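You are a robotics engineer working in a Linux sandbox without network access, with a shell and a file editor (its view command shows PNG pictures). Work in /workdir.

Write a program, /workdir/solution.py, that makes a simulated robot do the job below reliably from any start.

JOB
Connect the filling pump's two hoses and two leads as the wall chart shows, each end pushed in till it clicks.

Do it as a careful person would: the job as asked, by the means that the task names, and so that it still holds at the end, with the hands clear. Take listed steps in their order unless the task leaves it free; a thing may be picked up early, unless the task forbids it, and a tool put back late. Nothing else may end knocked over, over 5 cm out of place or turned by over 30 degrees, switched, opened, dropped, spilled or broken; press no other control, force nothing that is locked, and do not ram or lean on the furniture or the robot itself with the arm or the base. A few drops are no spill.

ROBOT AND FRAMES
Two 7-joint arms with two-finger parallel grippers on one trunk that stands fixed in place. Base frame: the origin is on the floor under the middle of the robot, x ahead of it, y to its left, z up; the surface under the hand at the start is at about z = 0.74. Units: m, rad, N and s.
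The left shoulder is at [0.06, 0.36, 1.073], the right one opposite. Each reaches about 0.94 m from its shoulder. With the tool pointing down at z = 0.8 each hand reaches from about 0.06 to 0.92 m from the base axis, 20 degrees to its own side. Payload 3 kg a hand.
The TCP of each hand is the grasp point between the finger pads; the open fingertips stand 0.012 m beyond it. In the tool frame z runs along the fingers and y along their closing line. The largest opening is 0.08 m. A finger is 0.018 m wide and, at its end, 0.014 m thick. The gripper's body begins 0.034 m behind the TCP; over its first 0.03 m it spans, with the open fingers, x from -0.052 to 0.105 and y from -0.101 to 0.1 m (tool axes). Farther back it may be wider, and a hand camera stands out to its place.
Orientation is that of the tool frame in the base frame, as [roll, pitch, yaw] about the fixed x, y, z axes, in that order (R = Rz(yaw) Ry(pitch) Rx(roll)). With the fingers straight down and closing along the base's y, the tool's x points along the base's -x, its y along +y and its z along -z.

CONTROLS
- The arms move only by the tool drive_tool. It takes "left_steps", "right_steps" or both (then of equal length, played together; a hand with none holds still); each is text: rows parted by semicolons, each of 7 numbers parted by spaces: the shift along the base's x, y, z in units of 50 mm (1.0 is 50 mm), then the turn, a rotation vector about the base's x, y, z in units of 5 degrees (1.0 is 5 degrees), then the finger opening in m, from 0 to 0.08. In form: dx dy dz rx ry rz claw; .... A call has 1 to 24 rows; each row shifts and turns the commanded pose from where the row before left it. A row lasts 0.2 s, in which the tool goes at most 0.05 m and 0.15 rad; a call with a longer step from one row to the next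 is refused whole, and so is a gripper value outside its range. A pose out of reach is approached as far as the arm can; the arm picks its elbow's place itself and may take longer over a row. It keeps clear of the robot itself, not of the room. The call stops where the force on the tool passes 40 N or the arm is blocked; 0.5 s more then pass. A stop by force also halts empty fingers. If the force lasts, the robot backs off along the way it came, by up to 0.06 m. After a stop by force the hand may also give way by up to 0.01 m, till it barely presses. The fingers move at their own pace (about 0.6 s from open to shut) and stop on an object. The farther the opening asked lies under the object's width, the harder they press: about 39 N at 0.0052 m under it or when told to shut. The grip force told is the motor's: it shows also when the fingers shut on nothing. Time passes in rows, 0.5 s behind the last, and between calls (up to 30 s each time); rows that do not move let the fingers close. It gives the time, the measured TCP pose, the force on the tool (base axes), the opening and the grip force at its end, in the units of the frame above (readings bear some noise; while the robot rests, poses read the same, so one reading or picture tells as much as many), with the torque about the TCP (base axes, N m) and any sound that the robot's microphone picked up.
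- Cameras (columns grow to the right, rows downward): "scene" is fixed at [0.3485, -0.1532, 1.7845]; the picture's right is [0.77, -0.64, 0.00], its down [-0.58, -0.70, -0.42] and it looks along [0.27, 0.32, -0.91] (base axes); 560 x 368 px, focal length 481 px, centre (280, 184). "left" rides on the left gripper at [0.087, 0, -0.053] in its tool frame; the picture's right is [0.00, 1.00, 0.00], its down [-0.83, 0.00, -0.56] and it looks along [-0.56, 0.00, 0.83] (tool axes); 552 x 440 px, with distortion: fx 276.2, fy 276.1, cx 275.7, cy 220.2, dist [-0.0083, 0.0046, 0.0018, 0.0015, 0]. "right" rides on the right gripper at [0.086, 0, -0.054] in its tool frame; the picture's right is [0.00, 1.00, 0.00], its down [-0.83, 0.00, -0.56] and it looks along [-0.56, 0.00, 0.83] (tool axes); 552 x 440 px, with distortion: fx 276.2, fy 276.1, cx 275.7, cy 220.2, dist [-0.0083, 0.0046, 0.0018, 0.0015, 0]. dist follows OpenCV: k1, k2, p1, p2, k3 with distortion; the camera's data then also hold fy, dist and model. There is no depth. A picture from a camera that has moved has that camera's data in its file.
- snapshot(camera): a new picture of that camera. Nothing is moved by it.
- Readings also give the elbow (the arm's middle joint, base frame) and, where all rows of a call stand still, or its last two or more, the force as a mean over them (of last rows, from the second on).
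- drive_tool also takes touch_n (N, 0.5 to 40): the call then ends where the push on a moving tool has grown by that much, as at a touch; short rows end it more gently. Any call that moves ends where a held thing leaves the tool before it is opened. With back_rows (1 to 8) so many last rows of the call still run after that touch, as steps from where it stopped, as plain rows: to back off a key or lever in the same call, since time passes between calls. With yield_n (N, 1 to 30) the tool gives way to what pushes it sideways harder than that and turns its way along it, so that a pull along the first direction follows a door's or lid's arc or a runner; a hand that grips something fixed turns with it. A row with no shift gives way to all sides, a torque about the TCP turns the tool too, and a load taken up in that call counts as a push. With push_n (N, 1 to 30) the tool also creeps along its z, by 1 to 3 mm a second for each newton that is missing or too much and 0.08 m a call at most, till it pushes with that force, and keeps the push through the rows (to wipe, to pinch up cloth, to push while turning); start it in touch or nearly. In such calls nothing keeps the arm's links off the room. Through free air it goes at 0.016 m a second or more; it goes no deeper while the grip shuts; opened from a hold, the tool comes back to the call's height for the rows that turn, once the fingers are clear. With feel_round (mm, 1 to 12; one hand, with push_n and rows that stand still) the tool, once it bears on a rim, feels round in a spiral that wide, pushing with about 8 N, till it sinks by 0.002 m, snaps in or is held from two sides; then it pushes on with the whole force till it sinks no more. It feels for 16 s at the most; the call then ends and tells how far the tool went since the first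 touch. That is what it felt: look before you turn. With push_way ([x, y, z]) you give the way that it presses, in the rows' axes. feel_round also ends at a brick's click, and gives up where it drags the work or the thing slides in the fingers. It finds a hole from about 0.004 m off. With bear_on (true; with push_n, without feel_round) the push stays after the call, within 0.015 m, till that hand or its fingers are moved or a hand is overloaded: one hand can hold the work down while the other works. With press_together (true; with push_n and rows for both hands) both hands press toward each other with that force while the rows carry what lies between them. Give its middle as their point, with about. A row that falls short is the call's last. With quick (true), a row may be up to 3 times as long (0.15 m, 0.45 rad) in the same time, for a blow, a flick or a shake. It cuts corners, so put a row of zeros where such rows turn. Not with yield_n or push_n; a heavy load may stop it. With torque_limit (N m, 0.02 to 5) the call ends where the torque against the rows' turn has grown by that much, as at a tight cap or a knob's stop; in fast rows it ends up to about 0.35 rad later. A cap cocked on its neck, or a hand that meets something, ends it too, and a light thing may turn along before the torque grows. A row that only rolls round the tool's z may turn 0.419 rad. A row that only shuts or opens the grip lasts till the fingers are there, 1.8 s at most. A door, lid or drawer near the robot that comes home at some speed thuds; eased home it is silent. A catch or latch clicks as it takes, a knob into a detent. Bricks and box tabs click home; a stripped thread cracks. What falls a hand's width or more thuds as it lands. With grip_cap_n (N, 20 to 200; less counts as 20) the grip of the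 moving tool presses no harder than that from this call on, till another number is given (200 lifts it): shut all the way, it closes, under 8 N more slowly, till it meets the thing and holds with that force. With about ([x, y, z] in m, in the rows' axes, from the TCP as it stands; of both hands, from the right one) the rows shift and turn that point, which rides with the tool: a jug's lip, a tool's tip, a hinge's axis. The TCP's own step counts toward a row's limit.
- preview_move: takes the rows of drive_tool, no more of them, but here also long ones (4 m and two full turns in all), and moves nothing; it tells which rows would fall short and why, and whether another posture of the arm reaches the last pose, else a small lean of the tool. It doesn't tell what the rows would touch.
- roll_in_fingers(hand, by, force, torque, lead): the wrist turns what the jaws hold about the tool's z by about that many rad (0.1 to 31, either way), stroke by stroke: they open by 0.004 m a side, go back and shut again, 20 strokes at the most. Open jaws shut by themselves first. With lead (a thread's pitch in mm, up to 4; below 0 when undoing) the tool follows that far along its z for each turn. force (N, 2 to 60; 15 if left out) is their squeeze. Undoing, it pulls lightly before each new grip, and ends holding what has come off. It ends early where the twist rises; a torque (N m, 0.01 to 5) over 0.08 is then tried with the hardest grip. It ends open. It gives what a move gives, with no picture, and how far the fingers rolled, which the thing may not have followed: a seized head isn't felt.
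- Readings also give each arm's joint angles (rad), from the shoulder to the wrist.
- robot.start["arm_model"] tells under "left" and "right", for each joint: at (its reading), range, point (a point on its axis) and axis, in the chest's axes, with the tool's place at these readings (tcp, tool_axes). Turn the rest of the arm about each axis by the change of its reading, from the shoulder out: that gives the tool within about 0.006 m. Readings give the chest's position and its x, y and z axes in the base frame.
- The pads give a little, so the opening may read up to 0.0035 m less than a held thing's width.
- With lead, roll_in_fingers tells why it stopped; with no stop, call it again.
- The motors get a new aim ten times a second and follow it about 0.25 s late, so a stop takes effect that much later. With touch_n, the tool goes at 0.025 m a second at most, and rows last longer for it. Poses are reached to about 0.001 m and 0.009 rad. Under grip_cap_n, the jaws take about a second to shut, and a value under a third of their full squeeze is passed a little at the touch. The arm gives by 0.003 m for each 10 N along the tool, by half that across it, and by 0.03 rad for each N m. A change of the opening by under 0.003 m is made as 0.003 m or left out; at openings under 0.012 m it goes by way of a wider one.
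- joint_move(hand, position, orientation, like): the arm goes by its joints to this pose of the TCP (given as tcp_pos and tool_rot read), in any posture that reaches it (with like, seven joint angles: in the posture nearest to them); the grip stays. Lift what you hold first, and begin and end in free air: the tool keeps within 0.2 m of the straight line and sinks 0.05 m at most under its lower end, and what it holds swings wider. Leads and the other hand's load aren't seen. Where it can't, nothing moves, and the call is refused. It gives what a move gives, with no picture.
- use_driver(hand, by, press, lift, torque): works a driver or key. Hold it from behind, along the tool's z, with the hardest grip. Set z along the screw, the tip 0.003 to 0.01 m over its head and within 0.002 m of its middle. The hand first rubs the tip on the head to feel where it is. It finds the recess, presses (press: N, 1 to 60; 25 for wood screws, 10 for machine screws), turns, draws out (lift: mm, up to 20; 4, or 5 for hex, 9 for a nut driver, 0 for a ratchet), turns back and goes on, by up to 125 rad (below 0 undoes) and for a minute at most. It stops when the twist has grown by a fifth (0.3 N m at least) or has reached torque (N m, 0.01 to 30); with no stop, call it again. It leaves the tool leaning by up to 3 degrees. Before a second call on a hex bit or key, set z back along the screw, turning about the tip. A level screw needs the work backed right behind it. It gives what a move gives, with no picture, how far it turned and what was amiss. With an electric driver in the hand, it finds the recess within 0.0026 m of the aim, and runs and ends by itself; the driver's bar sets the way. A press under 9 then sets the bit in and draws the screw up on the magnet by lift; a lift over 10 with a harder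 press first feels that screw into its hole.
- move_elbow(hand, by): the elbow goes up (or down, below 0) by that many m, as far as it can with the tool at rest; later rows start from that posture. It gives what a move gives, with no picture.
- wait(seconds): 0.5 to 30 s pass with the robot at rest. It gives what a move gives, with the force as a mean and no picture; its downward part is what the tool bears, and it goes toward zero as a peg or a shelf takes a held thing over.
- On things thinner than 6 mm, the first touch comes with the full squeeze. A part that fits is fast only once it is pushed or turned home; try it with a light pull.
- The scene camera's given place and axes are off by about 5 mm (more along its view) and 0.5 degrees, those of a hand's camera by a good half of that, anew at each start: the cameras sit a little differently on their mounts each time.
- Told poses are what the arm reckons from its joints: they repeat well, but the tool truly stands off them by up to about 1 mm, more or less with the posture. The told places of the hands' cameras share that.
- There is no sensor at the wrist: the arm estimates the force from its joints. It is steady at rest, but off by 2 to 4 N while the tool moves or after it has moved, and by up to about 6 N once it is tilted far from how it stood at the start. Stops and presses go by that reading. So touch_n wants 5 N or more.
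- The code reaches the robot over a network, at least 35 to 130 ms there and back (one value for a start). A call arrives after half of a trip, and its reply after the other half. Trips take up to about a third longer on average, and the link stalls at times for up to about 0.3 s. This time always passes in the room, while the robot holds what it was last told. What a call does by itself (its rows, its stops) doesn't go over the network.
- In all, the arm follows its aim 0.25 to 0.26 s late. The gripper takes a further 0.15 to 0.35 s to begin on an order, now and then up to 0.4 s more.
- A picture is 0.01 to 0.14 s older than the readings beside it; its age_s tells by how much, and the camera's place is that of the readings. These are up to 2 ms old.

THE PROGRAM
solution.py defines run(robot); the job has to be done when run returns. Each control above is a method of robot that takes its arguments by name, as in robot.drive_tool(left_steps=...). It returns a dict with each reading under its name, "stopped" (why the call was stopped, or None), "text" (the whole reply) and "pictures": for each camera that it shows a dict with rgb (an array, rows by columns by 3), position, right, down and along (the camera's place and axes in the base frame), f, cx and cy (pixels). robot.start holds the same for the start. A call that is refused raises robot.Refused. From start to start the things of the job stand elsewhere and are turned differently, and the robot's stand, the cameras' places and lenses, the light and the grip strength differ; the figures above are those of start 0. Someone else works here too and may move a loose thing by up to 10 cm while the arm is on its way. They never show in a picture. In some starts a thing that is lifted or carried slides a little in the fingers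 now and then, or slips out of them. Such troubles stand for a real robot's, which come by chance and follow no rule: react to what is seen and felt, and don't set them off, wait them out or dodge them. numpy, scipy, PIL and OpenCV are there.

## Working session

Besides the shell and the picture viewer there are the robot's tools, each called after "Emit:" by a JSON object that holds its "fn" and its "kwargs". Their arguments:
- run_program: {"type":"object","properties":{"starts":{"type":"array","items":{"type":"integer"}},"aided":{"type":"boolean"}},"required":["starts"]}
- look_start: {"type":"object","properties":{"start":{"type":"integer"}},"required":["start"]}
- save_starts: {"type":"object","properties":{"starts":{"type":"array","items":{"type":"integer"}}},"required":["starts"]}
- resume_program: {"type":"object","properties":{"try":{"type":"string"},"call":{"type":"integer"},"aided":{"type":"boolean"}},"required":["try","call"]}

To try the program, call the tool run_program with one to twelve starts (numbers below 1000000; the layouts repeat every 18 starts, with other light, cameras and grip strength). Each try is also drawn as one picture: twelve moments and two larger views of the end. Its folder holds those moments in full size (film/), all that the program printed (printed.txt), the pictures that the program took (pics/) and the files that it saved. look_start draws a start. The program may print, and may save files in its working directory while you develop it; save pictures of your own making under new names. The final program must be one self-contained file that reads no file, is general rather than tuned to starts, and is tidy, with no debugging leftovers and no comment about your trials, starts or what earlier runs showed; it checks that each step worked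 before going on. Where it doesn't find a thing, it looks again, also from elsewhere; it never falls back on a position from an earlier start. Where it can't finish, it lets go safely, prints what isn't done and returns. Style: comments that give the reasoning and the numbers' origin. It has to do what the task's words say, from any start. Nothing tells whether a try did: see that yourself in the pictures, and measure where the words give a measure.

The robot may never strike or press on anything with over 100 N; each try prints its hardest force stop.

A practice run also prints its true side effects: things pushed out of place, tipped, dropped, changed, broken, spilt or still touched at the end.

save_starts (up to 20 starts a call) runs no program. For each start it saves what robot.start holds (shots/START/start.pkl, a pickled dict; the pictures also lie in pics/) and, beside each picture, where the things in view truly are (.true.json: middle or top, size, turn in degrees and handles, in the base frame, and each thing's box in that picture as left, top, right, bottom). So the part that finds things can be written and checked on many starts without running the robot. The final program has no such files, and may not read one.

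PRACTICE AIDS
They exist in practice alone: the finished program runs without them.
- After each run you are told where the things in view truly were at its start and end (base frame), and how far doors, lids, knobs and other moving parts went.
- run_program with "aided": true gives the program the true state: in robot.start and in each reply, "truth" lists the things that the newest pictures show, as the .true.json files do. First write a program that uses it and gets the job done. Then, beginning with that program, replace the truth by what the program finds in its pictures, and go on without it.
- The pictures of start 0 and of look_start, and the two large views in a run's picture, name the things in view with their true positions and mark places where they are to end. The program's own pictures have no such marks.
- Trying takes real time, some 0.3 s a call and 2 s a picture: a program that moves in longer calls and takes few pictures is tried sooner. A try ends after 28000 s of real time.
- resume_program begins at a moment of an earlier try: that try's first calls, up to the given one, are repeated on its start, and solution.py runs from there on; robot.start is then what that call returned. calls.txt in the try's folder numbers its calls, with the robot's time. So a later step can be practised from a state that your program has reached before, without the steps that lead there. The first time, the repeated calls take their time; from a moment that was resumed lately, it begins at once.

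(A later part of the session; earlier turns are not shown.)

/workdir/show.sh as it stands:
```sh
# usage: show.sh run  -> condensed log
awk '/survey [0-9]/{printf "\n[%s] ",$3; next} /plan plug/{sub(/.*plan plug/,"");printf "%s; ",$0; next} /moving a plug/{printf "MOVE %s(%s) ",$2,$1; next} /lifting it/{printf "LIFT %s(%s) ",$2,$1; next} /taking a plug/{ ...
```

View /workdir/v/d.png

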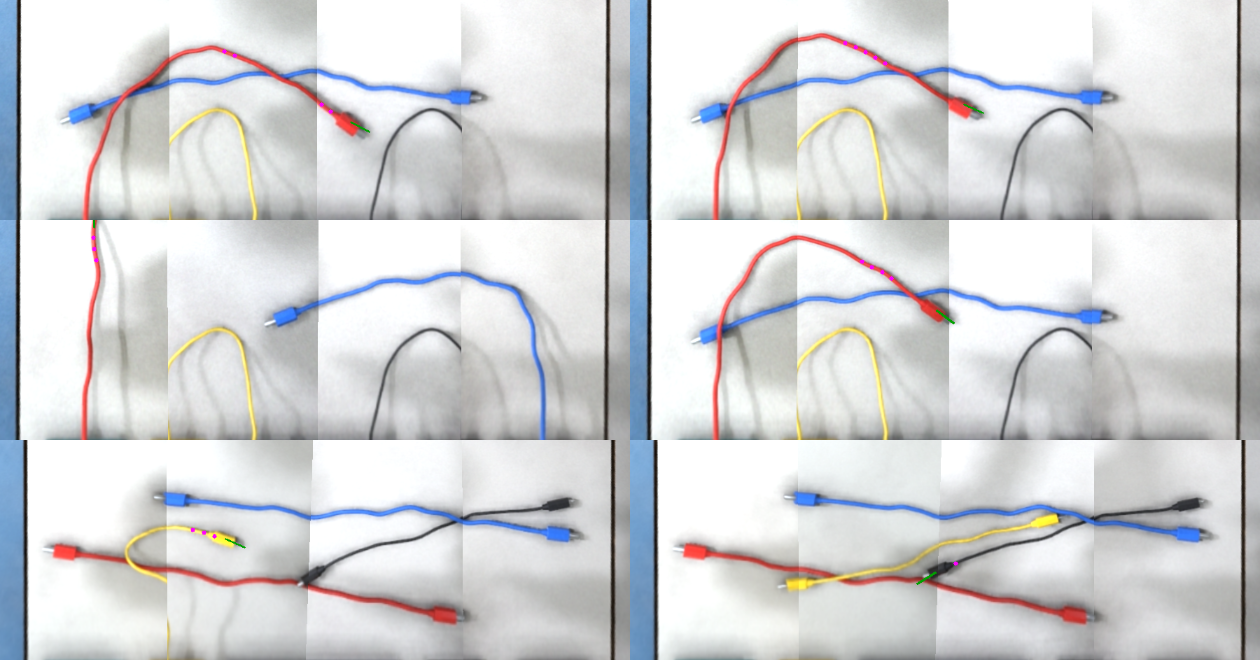

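Emit:
{"fn": "run_program", "kwargs": {"starts": [55,56,58,60,62,63], "aided": true}}

```text
start 55: the program ran to its end; ended at 1730 s after 1255 calls; force stops 3, the hardest at 40 N; side effects: none; picture: runs/024_start55/film.png
truly, at the start (base frame, m): blue hose middle [0.457, 0.138, 0.744]; blue coupling middle [0.448, 0.421, 0.748], turned -161.0 degrees; blue coupling middle [0.468, -0.145, 0.748], turned -119.0 degrees; red hose middle [0.576, 0.187, 0.744]; red coupling middle [0.631, 0.465, 0.748], turned -150.0 degrees; red coupling middle [0.521, -0.091, 0.748], turned -36.0 degrees; black lead middle [0.61, 0.149, 0.744]; black plug middle [0.631, 0.336, 0.746], turned 67.0 degrees; black plug middle [0.594, -0.04, 0.746], turned 170.0 degrees; yellow lead middle [0.617, 0.056, 0.744]; yellow plug middle [0.62, 0.247, 0.746], turned -15.0 degrees; yellow plug middle [0.605, -0.134, 0.746], turned 166.0 degrees; yellow switch box middle [0.745, -0.097, 0.787], turned -105.0 degrees; nozzle stand middle [0.731, -0.23, 0.853], turned -90.0 degrees
truly, at the end (base frame, m): blue hose middle [0.59, 0.264, 0.763]; blue coupling middle [0.715, 0.426, 0.79], turned 129.0 degrees; blue coupling middle [0.715, 0.103, 0.79], turned 86.0 degrees; red hose middle [0.577, -0.089, 0.765]; red coupling middle [0.715, 0.045, 0.79], turned 79.0 degrees; red coupling middle [0.705, -0.232, 0.79], turned 119.0 degrees; black lead middle [0.656, 0.229, 0.78]; black plug middle [0.712, 0.31, 0.79], turned -123.0 degrees; black plug middle [0.712, 0.161, 0.79], turned -90.0 degrees; yellow lead middle [0.604, 0.009, 0.77]; yellow plug middle [0.713, -0.013, 0.79], turned 93.0 degrees; yellow plug middle [0.661, -0.068, 0.79], turned -26.0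 degrees; tester spray middle [0.376, -0.702, 0.779], turned -90.0 degrees; yellow cloth middle [0.529, -0.498, 0.758], its own corners [[0.487, -0.56, 0.743], [0.463, -0.434, 0.764], [0.56, -0.522, 0.782], [0.589, -0.623, 0.742]], 27% lying open; white tester jar middle [0.496, -0.732, 0.766], turned -90.0 degrees; teal balm jar middle [0.531, 0.756, 0.757], turned 170.0 degrees
truly, parts that move: light switch rocker turns from -7 (shut) to 7 (open) degrees: 7 at the start, 7 to 7 on the way, 7 at the end
clicks 9 takes 14 lifts 5 hooks 0 moves 5 rocks 2 aims 33 odd 3 cpu 93 []

start 56: the program ran to its end; ended at 894 s after 548 calls; force stops 1, the hardest at 40 N; side effects: none; picture: runs/024_start56/film.png
truly, at the start (base frame, m): blue hose middle [0.553, 0.194, 0.744]; blue coupling middle [0.508, 0.472, 0.748], turned -147.0 degrees; blue coupling middle [0.593, -0.086, 0.748], turned 96.0 degrees; red hose middle [0.56, 0.04, 0.745]; red coupling middle [0.63, 0.314, 0.748], turned 85.0 degrees; red coupling middle [0.505, -0.238, 0.748], turned -19.0 degrees; black lead middle [0.589, 0.215, 0.745]; black plug middle [0.614, 0.403, 0.746], turned -13.0 degrees; black plug middle [0.538, 0.035, 0.748], turned 68.0 degrees; yellow lead middle [0.583, -0.017, 0.745]; yellow plug middle [0.517, 0.162, 0.747], turned 118.0 degrees; yellow plug middle [0.631, -0.203, 0.746], turned 20.0 degrees; light switch rocker middle [0.833, 0.2, 1.243], turned to 7.0 degrees (shut -7.0, open 7.0); yellow switch box middle [0.721, -0.09, 0.787], turned -103.0 degrees; nozzle stand middle [0.756, -0.217, 0.853], turned -91.0 degrees; white supply can middle [0.751, 0.434, 0.838], turned -86.0 degrees
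truly, at the end (base frame, m): blue hose middle [0.585, 0.288, 0.764]; blue coupling middle [0.715, 0.433, 0.79], turned -88.0 degrees; blue coupling middle [0.715, 0.134, 0.79], turned 49.0 degrees; red hose middle [0.584, -0.074, 0.769]; red coupling middle [0.715, 0.076, 0.79], turned -89.0 degrees; red coupling middle [0.715, -0.217, 0.79], turned -91.0 degrees; black lead middle [0.617, 0.258, 0.767]; black plug middle [0.711, 0.306, 0.791], turned -20.0 degrees; black plug middle [0.712, 0.192, 0.79], turned 90.0 degrees; yellow lead middle [0.608, -0.021, 0.767]; yellow plug middle [0.714, 0.018, 0.79], turned -91.0 degrees; yellow plug middle [0.695, -0.085, 0.79], turned -167.0 degrees; tester spray middle [0.376, -0.702, 0.779], turned -90.0 degrees; yellow cloth middle [0.529, -0.498, 0.758], its own corners [[0.488, -0.56, 0.743], [0.463, -0.434, 0.764], [0.56, -0.522, 0.782], [0.589, -0.623, 0.742]], 27% lying open; white tester jar middle [0.496, -0.732, 0.766], turned -90.0 degrees
truly, parts that move: light switch rocker turns from -7 (shut) to 7 (open) degrees: 7 at the start, 7 to 7 on the way, 7 at the end
clicks 8 takes 8 lifts 5 hooks 0 moves 0 rocks 2 aims 13 odd 2 cpu 57 []

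start 58: the program ran to its end; ended at 779 s after 498 calls; force stops 0; side effects: none; picture: runs/024_start58/film.png
truly, at the start (base frame, m): blue hose middle [0.51, 0.172, 0.745]; blue coupling middle [0.538, 0.454, 0.748], turned 90.0 degrees; blue coupling middle [0.486, -0.109, 0.748], turned -35.0 degrees; red hose middle [0.607, 0.012, 0.744]; red coupling middle [0.654, 0.291, 0.748], turned -150.0 degrees; red coupling middle [0.561, -0.267, 0.748], turned -53.0 degrees; black lead middle [0.536, 0.266, 0.743]; black plug middle [0.495, 0.451, 0.746], turned 35.0 degrees; black plug middle [0.592, 0.084, 0.746], turned 49.0 degrees; yellow lead middle [0.568, 0.067, 0.744]; yellow plug middle [0.517, 0.252, 0.746], turned 16.0 degrees; yellow plug middle [0.61, -0.12, 0.747], turned 100.0 degrees; light switch rocker middle [0.834, 0.2, 1.243], turned to 7.0 degrees (shut -7.0, open 7.0); nozzle stand middle [0.762, -0.231, 0.853], turned -85.0 degrees; yellow switch box middle [0.776, -0.1, 0.787], turned -90.0 degrees; white supply can middle [0.739, 0.438, 0.838], turned -94.0 degrees
truly, at the end (base frame, m): blue hose middle [0.588, 0.287, 0.764]; blue coupling middle [0.715, 0.438, 0.79], turned 132.0 degrees; blue coupling middle [0.715, 0.125, 0.79], turned 15.0 degrees; red hose middle [0.585, -0.09, 0.77]; red coupling middle [0.715, 0.066, 0.79], turned -90.0 degrees; red coupling middle [0.715, -0.232, 0.79], turned -91.0 degrees; black lead middle [0.617, 0.251, 0.766]; black plug middle [0.711, 0.3, 0.791], turned -31.0 degrees; black plug middle [0.712, 0.183, 0.79], turned 89.0 degrees; yellow lead middle [0.619, -0.029, 0.766]; yellow plug middle [0.714, 0.009, 0.79], turned -126.0 degrees; yellow plug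 middle [0.714, -0.1, 0.79], turned 77.0 degrees; tester spray middle [0.376, -0.702, 0.779], turned -90.0 degrees; yellow cloth middle [0.529, -0.498, 0.758], its own corners [[0.487, -0.56, 0.743], [0.463, -0.434, 0.764], [0.56, -0.522, 0.782], [0.589, -0.623, 0.742]], 27% lying open; white tester jar middle [0.496, -0.732, 0.766], turned -90.0 degrees; teal balm jar middle [0.531, 0.756, 0.757], turned 170.0 degrees
truly, parts that move: light switch rocker turns from -7 (shut) to 7 (open) degrees: 7 at the start, 7 to 7 on the way, 7 at the end
clicks 8 takes 8 lifts 2 hooks 0 moves 1 rocks 2 aims 19 odd 0 cpu 61 []

start 60: the program ran to its end; ended at 1114 s after 678 calls; force stops 0; side effects: none; picture: runs/024_start60/film.png
truly, at the start (base frame, m): blue hose middle [0.569, 0.209, 0.745]; blue coupling middle [0.507, 0.485, 0.748], turned -150.0 degrees; blue coupling middle [0.634, -0.067, 0.748], turned -121.0 degrees; red hose middle [0.598, 0.263, 0.747]; red coupling middle [0.552, 0.541, 0.748], turned 7.0 degrees; red coupling middle [0.695, 0.0, 0.752], turned -153.0 degrees; black lead middle [0.586, 0.271, 0.743]; black plug middle [0.637, 0.454, 0.746], turned -138.0 degrees; black plug middle [0.534, 0.089, 0.746], turned -66.0 degrees; yellow lead middle [0.681, 0.087, 0.743]; yellow plug middle [0.687, 0.279, 0.746], turned 33.0 degrees; yellow plug middle [0.676, -0.105, 0.746], turned 29.0 degrees
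truly, at the end (base frame, m): blue hose middle [0.613, 0.384, 0.764]; blue coupling middle [0.72, 0.534, 0.79], turned 63.0 degrees; blue coupling middle [0.765, 0.237, 0.79], turned 89.0 degrees; red hose middle [0.636, 0.029, 0.764]; red coupling middle [0.765, 0.179, 0.79], turned -95.0 degrees; red coupling middle [0.765, -0.127, 0.79], turned 67.0 degrees; black lead middle [0.661, 0.343, 0.766]; black plug middle [0.751, 0.394, 0.79], turned -41.0 degrees; black plug middle [0.762, 0.295, 0.79], turned -49.0 degrees; yellow lead middle [0.666, 0.064, 0.766]; yellow plug middle [0.764, 0.121, 0.79], turned -74.0 degrees; yellow plug middle [0.764, 0.004, 0.79], turned -90.0 degrees; tester spray middle [0.426, -0.602, 0.779], turned -90.0 degrees; white tester jar middle [0.546, -0.632, 0.766], turned -90.0 degrees; yellow cloth middle [0.579, -0.398, 0.758], its own corners [[0.537, -0.46, 0.743], [0.513, -0.334, 0.764], [0.61, -0.422, 0.782], [0.639, -0.523, 0.742]], 27% lying open
clicks 8 takes 8 lifts 4 hooks 0 moves 4 rocks 2 aims 11 odd 0 cpu 48 []

start 62: the program ran to its end; ended at 939 s after 648 calls; force stops 1, the hardest at 40 N; side effects: none; picture: runs/024_start62/film.png
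truly, at the start (base frame, m): blue hose middle [0.49, 0.197, 0.744]; blue coupling middle [0.548, 0.473, 0.748], turned -163.0 degrees; blue coupling middle [0.456, -0.084, 0.748], turned -111.0 degrees; red hose middle [0.535, 0.172, 0.746]; red coupling middle [0.434, 0.431, 0.749], turned -146.0 degrees; red coupling middle [0.563, -0.106, 0.749], turned 1.0 degrees; black lead middle [0.567, 0.23, 0.743]; black plug middle [0.571, 0.42, 0.746], turned 23.0 degrees; black plug middle [0.579, 0.041, 0.746], turned -133.0 degrees; yellow lead middle [0.607, -0.019, 0.743]; yellow plug middle [0.599, 0.173, 0.746], turned 33.0 degrees; yellow plug middle [0.616, -0.211, 0.746], turned 63.0 degrees; light switch rocker middle [0.833, 0.2, 1.243], turned to 7.0 degrees (shut -7.0, open 7.0); yellow switch box middle [0.738, -0.095, 0.787], turned -85.0 degrees; white supply can middle [0.763, 0.427, 0.838], turned -90.0 degrees; nozzle stand middle [0.774, -0.224, 0.853], turned -90.0 degrees
truly, at the end (base frame, m): blue hose middle [0.583, 0.285, 0.764]; blue coupling middle [0.713, 0.427, 0.79], turned 161.0 degrees; blue coupling middle [0.715, 0.134, 0.79], turned -76.0 degrees; red hose middle [0.585, -0.075, 0.767]; red coupling middle [0.715, 0.076, 0.79], turned -90.0 degrees; red coupling middle [0.715, -0.224, 0.79], turned -90.0 degrees; black lead middle [0.616, 0.26, 0.766]; black plug middle [0.711, 0.31, 0.791], turned -59.0 degrees; black plug middle [0.712, 0.192, 0.79], turned 89.0 degrees; yellow lead middle [0.615, -0.036, 0.768]; yellow plug middle [0.714, 0.018, 0.79], turned 90.0 degrees; yellow plug middle [0.714, -0.096, 0.79], turned 73.0 degrees; tester spray middle [0.376, -0.702, 0.779], turned -90.0 degrees; yellow cloth middle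 [0.529, -0.498, 0.758], its own corners [[0.488, -0.56, 0.743], [0.463, -0.434, 0.764], [0.56, -0.522, 0.782], [0.589, -0.623, 0.742]], 27% lying open; white tester jar middle [0.496, -0.732, 0.766], turned -90.0 degrees
truly, parts that move: light switch rocker turns from -7 (shut) to 7 (open) degrees: 7 at the start, 7 to 7 on the way, 7 at the end
clicks 8 takes 9 lifts 3 hooks 0 moves 2 rocks 2 aims 26 odd 1 cpu 40 []

start 63: the program ran to its end; ended at 633 s after 415 calls; force stops 0; side effects: none; picture: runs/024_start63/film.png
truly, at the start (base frame, m): blue hose middle [0.455, 0.113, 0.744]; blue coupling middle [0.466, 0.396, 0.748], turned -165.0 degrees; blue coupling middle [0.444, -0.17, 0.748], turned -123.0 degrees; red hose middle [0.499, 0.13, 0.744]; red coupling middle [0.501, 0.413, 0.748], turned -151.0 degrees; red coupling middle [0.497, -0.153, 0.748], turned -17.0 degrees; black lead middle [0.617, 0.214, 0.743]; black plug middle [0.572, 0.398, 0.746], turned 49.0 degrees; black plug middle [0.662, 0.029, 0.746], turned 49.0 degrees; yellow lead middle [0.58, 0.035, 0.744]; yellow plug middle [0.62, 0.223, 0.751], turned -146.0 degrees; yellow plug middle [0.542, -0.153, 0.746], turned 20.0 degrees; yellow switch box middle [0.739, -0.084, 0.787], turned -92.0 degrees; nozzle stand middle [0.76, -0.233, 0.853], turned -93.0 degrees; filling pump middle [0.776, 0.105, 0.817], turned -90.0 degrees
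truly, at the end (base frame, m): blue hose middle [0.586, 0.29, 0.764]; blue coupling middle [0.715, 0.437, 0.79], turned 90.0 degrees; blue coupling middle [0.715, 0.134, 0.79], turned 72.0 degrees; red hose middle [0.586, -0.075, 0.764]; red coupling middle [0.715, 0.076, 0.79], turned -87.0 degrees; red coupling middle [0.715, -0.233, 0.79], turned 19.0 degrees; black lead middle [0.602, 0.247, 0.767]; black plug middle [0.685, 0.295, 0.79], turned 31.0 degrees; black plug middle [0.712, 0.192, 0.79], turned 90.0 degrees; yellow lead middle [0.615, -0.027, 0.767]; yellow plug middle [0.714, 0.018, 0.79], turned -163.0 degrees; yellow plug middle [0.714, -0.084, 0.79], turned -78.0 degrees; tester spray middle [0.376, -0.702, 0.779], turned -90.0 degrees; yellow cloth middle [0.529, -0.498, 0.758], its own corners [[0.487, -0.56, 0.743], [0.463, -0.434, 0.764], [0.56, -0.522, 0.782], [0.589, -0.623, 0.742]], 27% lying open; white tester jar middle [0.496, -0.732, 0.766], turned -90.0 degrees; teal balm jar middle [0.531, 0.756, 0.757], turned 170.0 degrees
clicks 8 takes 8 lifts 0 hooks 0 moves 2 rocks 0 aims 8 odd 1 cpu 26 []
```

```bash
cd /workdir && ls runs | tail -20 && wc -l sol.py tail.py && sh show.sh 024_start55 | sed 's/aim([a-z0-9]*) p9:[-0-9.]* //g' | cut -c1-260
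```

```text
015_start54
015_start55
015_start56
015_start58
015_start60
015_start61
016_start55
017_start55
018_start55
019_start55
020_start60
021_start60
022_start60
023_start60
024_start55
024_start56
024_start58
024_start60
024_start62
024_start63
 1435 sol.py
   79 tail.py
 1514 total
push 0.7217 False; push 0.7217 True; push 0.7215 True; push 0.7219 True; push 0.7219 True; push 0.7216 True; 
[1] 64 X bla:Oyel uyel | yel:Obla ubla LIFT yellow(64) [ 606.9 -127.2] yaw -102 fit 0.83 raised 0.0 to [ 511.7 -217.9]; gy -102 tilt 8 open 26 b0.0 h 13.9 gap 12.2; 
[2] 100 X TAKE yellow SIGNAL(100) gy -77 tilt 30 open 35 b0.0 h 16.0 gap 12.2; p24:-30.2 rock:-24.7CLICK 
[3] 133 X bla:uyel | red:uyel TAKE yellow SWITCH(133) gy 91 tilt 30 open 27 b0.0 h 15.9 gap 12.1; p24:-25.8CLICK 
[4] 167 X bla:uyel LIFT black(167) [592. -56.5] yaw -109 fit 0.75 raised 0.0 to [511.7 113.1]; gy -109 tilt 8 open 20 b0.031 h 14.1 gap 2.7; 
[5] 202 X bla:Ored Ored | blu:uyel uyel | red:uyel uyel ubla ubla TAKE black DC(202) gy 120 tilt 30 open 27 b0.0 h 15.9 gap 12.1; p24:-25.6CLICK 
[6] 246 X blu:uyel uyel | red:uyel uyel ubla MOVE black(246) [512.6 51.9] yaw -69 fit 0.77 raised 0.0 to [521.7 167.1]; gy 86 tilt 8 open 37 b0.0 h 14.0 gap 12.1; 
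[7] 276 X blu:uyel uyel | red:uyel uyel ubla TAKE black POWER(276) 
[8] 292 X blu:uyel uyel | red:uyel uyel ubla TAKE black POWER(292) gy 118 tilt 30 open 29 b0.0 h 16.0 gap 12.2; push 0.6680 True; push 0.6759 True; push 0.6829 True; 
[9] 393 X red:uyel uyel ubla TAKE black POWER(393) gy 126 tilt 30 open 27 b0.0 h 16.0 gap 12.1; push 0.6872 True; push 0.6924 True; push 0.6971 True; 
[10] 547 X red:uyel uyel ubla TAKE black POWER(547) gy -2 tilt 30 open 53 b0.0 h 15.6 gap 12.2; push 0.7086 True; push 0.7106 True; push 0.7192 True; 
[11] 700 X red:uyel uyel ubla TAKE blue OUTLET(700) gy 92 tilt 30 open 31 b0.0 h 16.0 gap 15.8; p24:-26.0CLICK 
[12] 732 X red:uyel uyel ubla ublu TAKE blue IN(732) gy -96 tilt 30 open 31 b0.0 h 15.8 gap 15.8; p24:-25.4CLICK 
[13] 766 X red:uyel uyel ublu ubla ublu LIFT red(766) [523.5 -82.4] yaw -101 fit 0.82 raised 0.0 to [ 481.7 -232.9]; gy -101 tilt 8 open 30 b0.0 h None gap 29.6; 
[14] 789 X red:uyel uyel ublu ubla ublu LIFT red(789) [523.8 -82.3] yaw -100 fit 0.83 raised 0.0 to [ 481.7 -232.9]; gy -75 tilt 8 open 42 b0.0 h None gap 41.5; 
[15] 812 X red:uyel uyel ublu ubla ublu LIFT red(812) [523.8 -82.5] yaw -100 fit 0.86 raised 0.0 to [ 481.7 -232.9]; gy -125 tilt 8 open 42 b0.0 h 14.2 gap 16.0; 
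[16] 849 X TAKE red INLET(849) gy -102 tilt 30 open 31 b0.0 h 16.0 gap 15.8; p24:-26.5CLICK 
[17] 883 X TAKE red OUT(883) gy 90 tilt 30 open 31 b0.0 h 16.0 gap 15.8; 900 !! move left short [ 0.6 -5.5 15.1] at [659.5 39.5 791.2] stopped False p24:-41.4 rock:-41.0 
[18] 949 X MOVE red(949) [615.2 157.1] yaw 51 fit 0.66 raised 0.0 to [513.6 68.8]; gy 47 tilt 8 open 22 b0.055 h 13.4 gap 4.9; 
[19] 979 X TAKE red OUT(979) gy 62 tilt 30 open 31 b0.0 h 15.9 gap 15.6; p24:-26.3CLICK 
[20] 1013 X MOVE black(1013) [596.4 168.8] yaw 39 fit 0.59 raised 7.5 to [531.7 132.1]; 
[21] 1043 X MOVE black(1043) [532.1 139.1] yaw -60 fit 0.59 raised 0.0 to [596.7 208.8]; gy -132 tilt 8 open 14 b0.055 h 14.4 gap 2.9; 
[22] 1073 X TAKE black POWER(1073) gy -83 tilt 30 open 29 b0.0 h 16.1 gap 12.1; p24:-27.2CLICK 1134 blue hose: it has come out of pump IN push 0.7221 True; 1153 !! move left short [-82.4 -16.3 38. ] at [497.6 543.7 998. ] stopped False 1153 !! move right short
[23] 1172 X MOVE blue(1172) [577.4 7.2] yaw -64 fit 0.78 raised 0.0 to [538.1 148.8]; gy -64 tilt 8 open 22 b0.071 h 13.6 gap 5.1; 
[24] 1202 X TAKE blue IN(1202) gy -40 tilt 30 open 31 b0.0 h 16.0 gap 16.0; p24:-24.8CLICK 
```

```bash
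cd /workdir && sed -n 1,420p sol.py
```

```text
"""Connect the filling pump's two hoses and two leads as the wall chart shows.

The devices slide at 4 to 7 N while a plug needs 15 to 20 N, so each device is first slid square
against the rail behind it. Then, end by end, the bench is surveyed with the hand cameras, a plug
is taken from behind, sighted on its socket and pushed in till it clicks. A plug that lies too near
the devices, or on another cord, is first moved to a free spot. Last, devices that stood far from
the rail are drawn forward again by their plugs, which also proves those plugs fast.

Units: m, rad, N; all places are in the base frame, with the devices' faces looking along -x.
"""
from dataclasses import dataclass, field, replace
from itertools import islice, product

import cv2
import numpy as np
from scipy import ndimage, sparse
from scipy.optimize import least_squares
from scipy.sparse.csgraph import dijkstra
from scipy.spatial.transform import Rotation

X, Y, Z = np.eye(3)
CIRCLE = np.array([[0, np.cos(a), np.sin(a)] for a in np.arange(12) * np.pi / 6])      # round the x axis

# ---------------------------------------------------------------- the things of the job

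BENCH_Z = 0.740
BENCH_DEPTH = 0.32              # from its front edge to the faces of devices that stand at the rail
BENCH_HALF_WIDTH = 0.41
SOCKET_Z = BENCH_Z + 0.050      # all eight sockets are at this height
PORT_PITCH = 0.058              # between the pump's sockets
BODY = 0.030                    # length of every plug's eight-sided body
TURN_ROOM = 0.125               # from the faces: the hand (0.117 to the camera's end) can swing round here


@dataclass(eq=False)
class Device:
    name: str
    face_colour: str
    tall: bool                  # the pump and the can reach above the palm's edge, the others don't
    ports: tuple                # from the robot's left to its right
    sockets: list = field(default_factory=list)
    stood_at: float = None      # x of its face before the robot slid it

    @property
    def middle(self):
        return np.mean([socket.place for socket in self.sockets], 0)


@dataclass(eq=False)
class Socket:
    name: str
    device: Device
    place: np.ndarray = None
    cord: "Cord" = None
    taken: bool = False


@dataclass(eq=False)
class Cord:
    name: str
    colour: str
    ends: tuple                 # the sockets that it joins, the pump's last
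    side: int                   # 1 if it serves a device to the pump's left, -1 if to its right
    radius: float               # of the plug's body, across its flats
    pin: float
    length: float               # between the two bodies
    level: float                # its colour's strength in `likeness`, as measured on a plug
    sockets: list = field(default_factory=list)
    lifts: int = 0
    misses: int = 0
    spots: list = field(default_factory=list)       # where its plugs have been laid so far

    @property
    def is_hose(self):
        return "hose" in self.name

    @property
    def open_sockets(self):
        return [socket for socket in self.sockets if not socket.taken]

    @property
    def anchor(self):
        """The socket that it already hangs from, if any."""
        return next((socket for socket in self.sockets if socket.taken), None)


def wall_chart():
    """The devices from left to right, and the cords with the sockets that the chart gives them."""
    devices = [Device("can", "grey", True, ("OUTLET",)),
               Device("12 V unit", "black", False, ("DC",)),
               Device("pump", "grey", True, ("POWER", "IN", "OUT", "SWITCH")),
               Device("start box", "yellow", False, ("SIGNAL",)),
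               Device("nozzle", "teal", False, ("INLET",))]
    cords = [Cord("black lead", "black", ("12 V unit DC", "pump POWER"), 1, 0.0060, 0.010, 0.34, 0.92),
             Cord("yellow lead", "yellow", ("start box SIGNAL", "pump SWITCH"), -1, 0.0060, 0.014, 0.34, 0.8),
             Cord("blue hose", "blue", ("can OUTLET", "pump IN"), 1, 0.0079, 0.016, 0.52, 1.0),
             Cord("red hose", "red", ("nozzle INLET", "pump OUT"), -1, 0.0079, 0.016, 0.52, 0.9)]
    for device in devices:
        device.sockets = [Socket(f"{device.name} {port}", device) for port in device.ports]
    by_name = {socket.name: socket for device in devices for socket in device.sockets}
    for cord in cords:
        cord.sockets = [by_name[name] for name in cord.ends]
        for socket in cord.sockets:
            socket.cord = cord
    return devices, cords


class GiveUp(Exception):
    """The job can't be taken further."""


# ---------------------------------------------------------------- geometry of the hand

# A plug is held with the fingers leaning 30 degrees toward its pin. Leaning less, the box on the
# gripper's front would meet the device before the plug is home; leaning more, the camera, which
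# trails over the cord, would meet the bench before the fingertips do.
TILT = np.radians(30)
GRIP_BACK = 0.027               # of the TCP behind the body's front; that box reaches 0.0225 ahead

# The parts of a hand as boxes (lowest corner, highest corner) in the tool frame.
HAND_PARTS = np.array([[[-0.009, -0.050, -0.034], [0.009, 0.050, 0.000]],      # fingers
                       [[-0.018, -0.101, -0.105], [0.018, 0.101, -0.034]],     # palm
                       [[-0.052, -0.017, -0.078], [-0.018, 0.017, -0.045]],    # box on its front
                       [[0.018, -0.013, -0.080], [0.106, 0.013, -0.049]],      # camera
                       [[-0.050, -0.050, -0.210], [0.050, 0.050, -0.105]]])    # wrist
HAND_CORNERS = np.array([corner for part in HAND_PARTS for corner in product(*part.T)])


def heading(yaw):
    return np.stack([np.cos(yaw), np.sin(yaw), np.zeros_like(yaw)], -1)


def wrap(angle):
    return (angle + np.pi) % (2 * np.pi) - np.pi


def attitude(yaw, tilt):
    """The tool's axes with the fingers leaning by `tilt` toward `yaw` and the camera behind them."""
    return Rotation.from_euler("ZY", [yaw, -tilt]).as_matrix() @ np.diag([-1.0, 1.0, -1.0])


def turn_between(first, second):
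    return Rotation.from_matrix(second @ first.T).as_rotvec()


def tip_depth(tilt):
    """How far the lowest edge of a fingertip (0.012 beyond the TCP, 0.018 wide) is below the TCP."""
    return 0.012 * np.cos(tilt) + 0.009 * np.sin(tilt)


def distance_to_hand(points, position, rotation):
    local = ((points - position) @ rotation)[:, None]
    outside = np.maximum(np.maximum(HAND_PARTS[:, 0] - local, local - HAND_PARTS[:, 1]), 0)
    return np.linalg.norm(outside, axis=-1).min(initial=np.inf)


class Arm:
    """One arm's joint model. It foretells whether a run of poses keeps clear of the joints' ends."""

    def __init__(self, start, name):
        model = start["arm_model"][name]
        chest, axes = np.array(start["chest position"]), np.array(start["chest axes"])
        self.rest = np.array(model["at"])
        self.low, self.high = np.array(model["range"]).T
        self.points = chest + np.array(model["point"]) @ axes
        self.axes = np.array(model["axis"]) @ axes
        self.axes /= np.linalg.norm(self.axes, axis=1, keepdims=True)
        self.tcp = chest + np.array(model["tcp"]) @ axes
        self.tool = (np.array(model["tool_axes"]) @ axes).T

    def forward(self, joints):
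        """The TCP's position and rotation, and the Jacobian."""
        turns = Rotation.from_rotvec(self.axes * (joints - self.rest)[:, None]).as_matrix()
        rotation, shift, points, axes = np.eye(3), np.zeros(3), [], []
        for point, axis, turn in zip(self.points, self.axes, turns):
            points.append(rotation @ point + shift)
            axes.append(rotation @ axis)
            rotation = rotation @ turn
            shift = points[-1] - rotation @ point
        position = rotation @ self.tcp + shift
        jacobian = np.hstack([np.cross(axes, position - np.array(points)), axes]).T
        return position, rotation @ self.tool, jacobian

    def solve(self, pose, joints, rounds=15):
        """Joints for the pose by least joint motion, which is how the arm itself follows rows; or None."""
        for _ in range(rounds):
            position, rotation, jacobian = self.forward(joints)
            error = np.append(pose[0] - position, turn_between(rotation, pose[1]))
            if np.linalg.norm(error) < 5e-4:
                return joints
            step = jacobian.T @ np.linalg.solve(jacobian @ jacobian.T + 1e-4 * np.eye(6), error)
            joints = joints + step * min(1, 0.3 / np.abs(step).max())
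        return None

    def room(self, joints):
        """The least angle left to any joint's end."""
        return np.minimum(joints - self.low, self.high - joints).min()

    def follow(self, joints, poses):
        """(least room, last joints) on straight ways through the poses; (-1, None) if they are out of reach."""
        least, here = self.room(joints), self.forward(joints)[:2]
        for there in poses:
            shift, turn = there[0] - here[0], turn_between(here[1], there[1])
            count = int(max(np.linalg.norm(shift) / 0.04, np.linalg.norm(turn) / 0.12)) + 1
            for part in np.arange(1, count + 1) / count:
                moved = self.solve((here[0] + part * shift, Rotation.from_rotvec(part * turn).as_matrix() @ here[1]), joints)
                if moved is None or self.room(moved) < 0:
                    return -1, None
                # Where a short step swings a joint far, the real arm may well go round the other way.
                least = min(least, self.room(moved), 0.55 - np.abs(moved - joints).max())
                joints = moved
            here = there
        return least, joints

    def postures(self, pose):
        """The joints for one pose, with the elbow swung round in steps to either side."""
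        seeds = (np.array([0.3, 0.5, 0, 2.1, 0, 0.9, roll]) for roll in (0, -1.5, 1.5))
        first = next((joints for joints in (self.solve(pose, seed, 50) for seed in seeds) if joints is not None), None)
        found = [] if first is None else [first]
        for way in (1, -1) if found else ():
            joints, swing = first, way * np.linalg.svd(self.forward(first)[2])[2][-1]
            for _ in range(10):
                joints = self.solve(pose, joints + 0.4 * swing)
                if joints is None:
                    break
                found.append(joints)
                free = np.linalg.svd(self.forward(joints)[2])[2][-1]       # the motion that leaves the tool at rest
                swing = free * np.sign(free @ swing)
        middle = (self.low + self.high) / 2
        return [middle + wrap(joints - middle) for joints in found]

    def posture(self, poses):
        """(room, joints) of the posture at the first pose from which the others are best reached."""
        # The arm is most cramped where the hand is lowest, so the elbow's place is chosen there.
        lowest = int(np.argmin([pose[0][2] for pose in poses]))
        best = 0, None
        for joints in sorted(self.postures(poses[lowest]), key=lambda joints: abs(joints[2])):
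            if self.room(joints) > best[0]:
                room = self.follow(joints, poses[lowest + 1:])[0]
                before, first = self.follow(joints, poses[:lowest][::-1]) if room > best[0] else (-1, None)
                best = max(best, (min(room, before), first), key=lambda choice: choice[0])
            if best[0] > 0.25:
                break
        return best


# ---------------------------------------------------------------- moving

class Hand:
    """One hand: its latest readings, its moves and its camera."""

    def __init__(self, robot, name):
        self.robot, self.name = robot, name
        self.side = 1 if name == "left" else -1
        self.arm = Arm(robot.start, name)
        self.opening = 0.08
        self.lens_offset = np.zeros(3)
        self.read(robot.start)

    def read(self, reply):
        self.position = np.array(reply[self.name + "_tcp_pos"])
        self.rotation = Rotation.from_euler("xyz", reply[self.name + "_tool_rot"]).as_matrix()
        self.joints = np.array(reply[self.name + "_joint angles"])
        self.gap = reply[self.name + "_finger_gap"]
        self.stopped = bool(reply.get("stopped"))
        heard = " ".join(line for line in reply.get("text", "").splitlines() if line.startswith("heard"))
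        self.clicked, self.popped = "snap" in heard or "click" in heard, "pop" in heard

    def shift(self, shift, turn=np.zeros(3), step=0.045, **options):
        """Go straight by `shift`, `step` a row."""
        drive({self: (shift, turn)}, step, **options)

    def move(self, position, rotation=None, **options):
        turn = np.zeros(3) if rotation is None else turn_between(self.rotation, rotation)
        self.shift(position - self.position, turn, **options)

    def is_at(self, position, tolerance=0.005):
        return np.linalg.norm(self.position - position) < tolerance

    def settle(self, position, rotation):
        """Poses are reached to about 1 mm; a second and third go takes most of that away."""
        for _ in range(3):
            self.move(position, rotation, step=0.01)
            if np.abs(self.position - position)[1:].max() < 0.0004:
                break

    def jump(self, pose, joints):
        """Go to a pose in free air: by the joints, to arrive in the given posture, or failing that straight."""
        if joints is not None:
            try:
                turn = Rotation.from_matrix(pose[1]).as_euler("xyz")
                return self.read(self.robot.joint_move(hand=self.name, position=pose[0].tolist(),
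                                                       orientation=turn.tolist(), like=joints.tolist()))
            except self.robot.Refused:
                pass
        self.move(*pose)

    def enter(self, poses):
        """Go to the first pose, high over the bench, in a posture that suits the others."""
        room = self.arm.follow(self.joints, poses)[0]
        better, joints = self.arm.posture(poses) if room < 0.2 else (room, None)
        self.jump(poses[0], joints if better > room else None)

    def make_sure(self, pose):
        """A cramped arm falls short of a pose even in free air; in another posture it gets there."""
        if not self.is_at(pose[0], 0.01) and self.position[2] > HIGH - 0.06:
            self.jump(pose, self.arm.posture([pose])[1])

    def rock(self, pivot, force):
        """Keep pushing along x and swing about the pivot, till a click is heard. Returns whether one was.

        A plug only passes its catch within about 2 degrees of the socket's line. Lowering the wrist
        levels one whose rear is high; one whose rear is low meets the hole's wall, turns in the
        fingers and comes level on the way back. Raising the wrist, the hand would meet the device."""
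        for turn in np.radians([-3 * Y, -3 * Y, -4 * Y, 4 * Y, 3 * Y, 3 * Y, 3 * Z, -3 * Z, -3 * Z, 3 * Z]):
            self.shift(np.zeros(3), turn, turn_step=0.009, about=(pivot - self.position).tolist(),
                       push_n=force, push_way=X.tolist())
            if self.clicked or self.stopped:
                break
        return self.clicked

    def set_fingers(self, opening):
        self.opening = opening
        self.shift(np.zeros(3), rest=3)

    def look(self):
        return View(self.robot.snapshot(camera=self.name)["pictures"][self.name], self.lens_offset)


def row_text(shift, turn, opening):
    return " ".join(f"{value:.5f}" for value in (*shift / 0.05, *np.degrees(turn) / 5, opening))


def drive(ways, step=0.045, turn_step=0.13, rest=0, smooth=False, **options):
    """Take each hand straight by its (shift, turn), all together."""
    count = int(max(max(np.linalg.norm(shift) / step, np.linalg.norm(turn) / turn_step) for shift, turn in ways.values())) + 1
    shares = np.ones(count)
    if smooth:      # a hanging cord swings in about 1.3 s; it stays still if the speed rises and falls more slowly
        count = max(int(1.6 * count) + 1, 20 if next(iter(ways)).position[2] > HIGH else 0)
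        shares = np.sin((np.arange(count) + 0.5) * np.pi / count)
    shares = np.append(shares / shares.sum(), np.zeros(rest))
    for first in range(0, len(shares), 24):
        rows = {hand.name + "_steps": ";".join(row_text(share * shift, share * turn, hand.opening)
                                               for share in shares[first:first + 24])
                for hand, (shift, turn) in ways.items()}
        reply = next(iter(ways)).robot.drive_tool(**rows, **options)
        for hand in ways:
            hand.read(reply)
        if reply["stopped"] or any(hand.clicked for hand in ways):
            break


# ---------------------------------------------------------------- seeing

class View:
    """A hand camera's picture, with the camera's place corrected by `offset` (in its own axes)."""

    def __init__(self, picture, offset):
        self.rgb = picture["rgb"].astype(np.float32)
        self.axes = np.array([picture["right"], picture["down"], picture["along"]], float)
        self.origin = np.array(picture["position"], float) + offset @ self.axes
        self.focal = np.array([picture["f"], picture.get("fy", picture["f"])])
        self.centre = np.array([picture["cx"], picture["cy"]])
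        self.dist = np.array(picture.get("dist", np.zeros(5)), float)
        # In the logarithm, a contrast is the same in bright and in dim light.
        self.log_grey = np.log(cv2.GaussianBlur(self.rgb.mean(2), (0, 0), 0.7) + 4)

    def project(self, points):
        """Pixel (column, row) of each point; points behind the camera fall outside the picture."""
        local = (np.asarray(points) - self.origin) @ self.axes.T
        x, y = np.moveaxis(local[..., :2] / np.maximum(local[..., 2:], 1e-3), -1, 0).clip(-2, 2)
        k1, k2, p1, p2, k3 = self.dist
        r = x * x + y * y
        s = 1 + r * (k1 + r * (k2 + r * k3))
        bent = [x * s + 2 * p1 * x * y + p2 * (r + 2 * x * x), y * s + p1 * (r + 2 * y * y) + 2 * p2 * x * y]
        return np.stack(bent, -1) * self.focal + self.centre

    def sample(self, image, points):
        """The image's values at a two-dimensional array of points in the room."""
        uv = self.project(points).astype(np.float32)
        return cv2.remap(image, uv[..., 0], uv[..., 1], cv2.INTER_LINEAR, borderMode=cv2.BORDER_REPLICATE)

    def pixel_size(self, point):
        return (point - self.origin) @ self.axes[2] / self.focal[0]

    def shows(self, points):
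        """Whether the points are in the part of the picture that the hand's own fingers leave free."""
        u, v = np.moveaxis(self.project(points), -1, 0)
        return (u > 3) & (u < self.rgb.shape[1] - 4) & (v > 3) & (v < PAD_ROW - 16)


def lattice(xs, ys, zs):
    """A two-dimensional array of points; one of the three coordinates is a single number."""
    return np.squeeze(np.stack(np.meshgrid(xs, ys, zs, indexing="ij"), -1))


# A camera that sits exactly as told shows the outer tip corners of the wide-open pads in this row
# and this far apart (px), at this depth (m).
PAD_ROW, PAD_SPAN, PAD_DEPTH = 301.5, 281.0, 0.098


def pad_corner(grey, outward):
    """Pixel of the outer corner at the tip of one black finger pad."""
    steps = np.arange(5.0, 23.0)
    # Points on the tip edge and on the slanting outer edge, each with the way out of the pad.
    edges = [(np.outer(steps, [-outward, 0]), np.array([0, -1.0])),
             (np.outer(steps + 5, [0.53 * outward, 1]), np.array([outward, 0.0]))]

    def brightness(corner, edge, out):
        uv = corner[..., None, :] + edge[0] + np.asarray(out)[..., None, None] * edge[1]
        return ndimage.map_coordinates(grey, [uv[..., 1], uv[..., 0]], order=1).mean(-1)

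    span = np.arange(-24.0, 25.0)
    corners = np.stack(np.meshgrid(grey.shape[1] / 2 + outward * PAD_SPAN / 2 + span, PAD_ROW + span), -1)
    rise = np.prod([np.log(brightness(corners, e, 2) / brightness(corners, e, -2)).clip(0) for e in edges], 0)
    corner = corners[np.unravel_index(rise.argmax(), rise.shape)]
    across = np.arange(-4, 4.1, 0.25)
    for edge in edges * 2:
        profile = brightness(corner, edge, across)
        half = (profile[:4].mean() + profile[-4:].mean()) / 2
```

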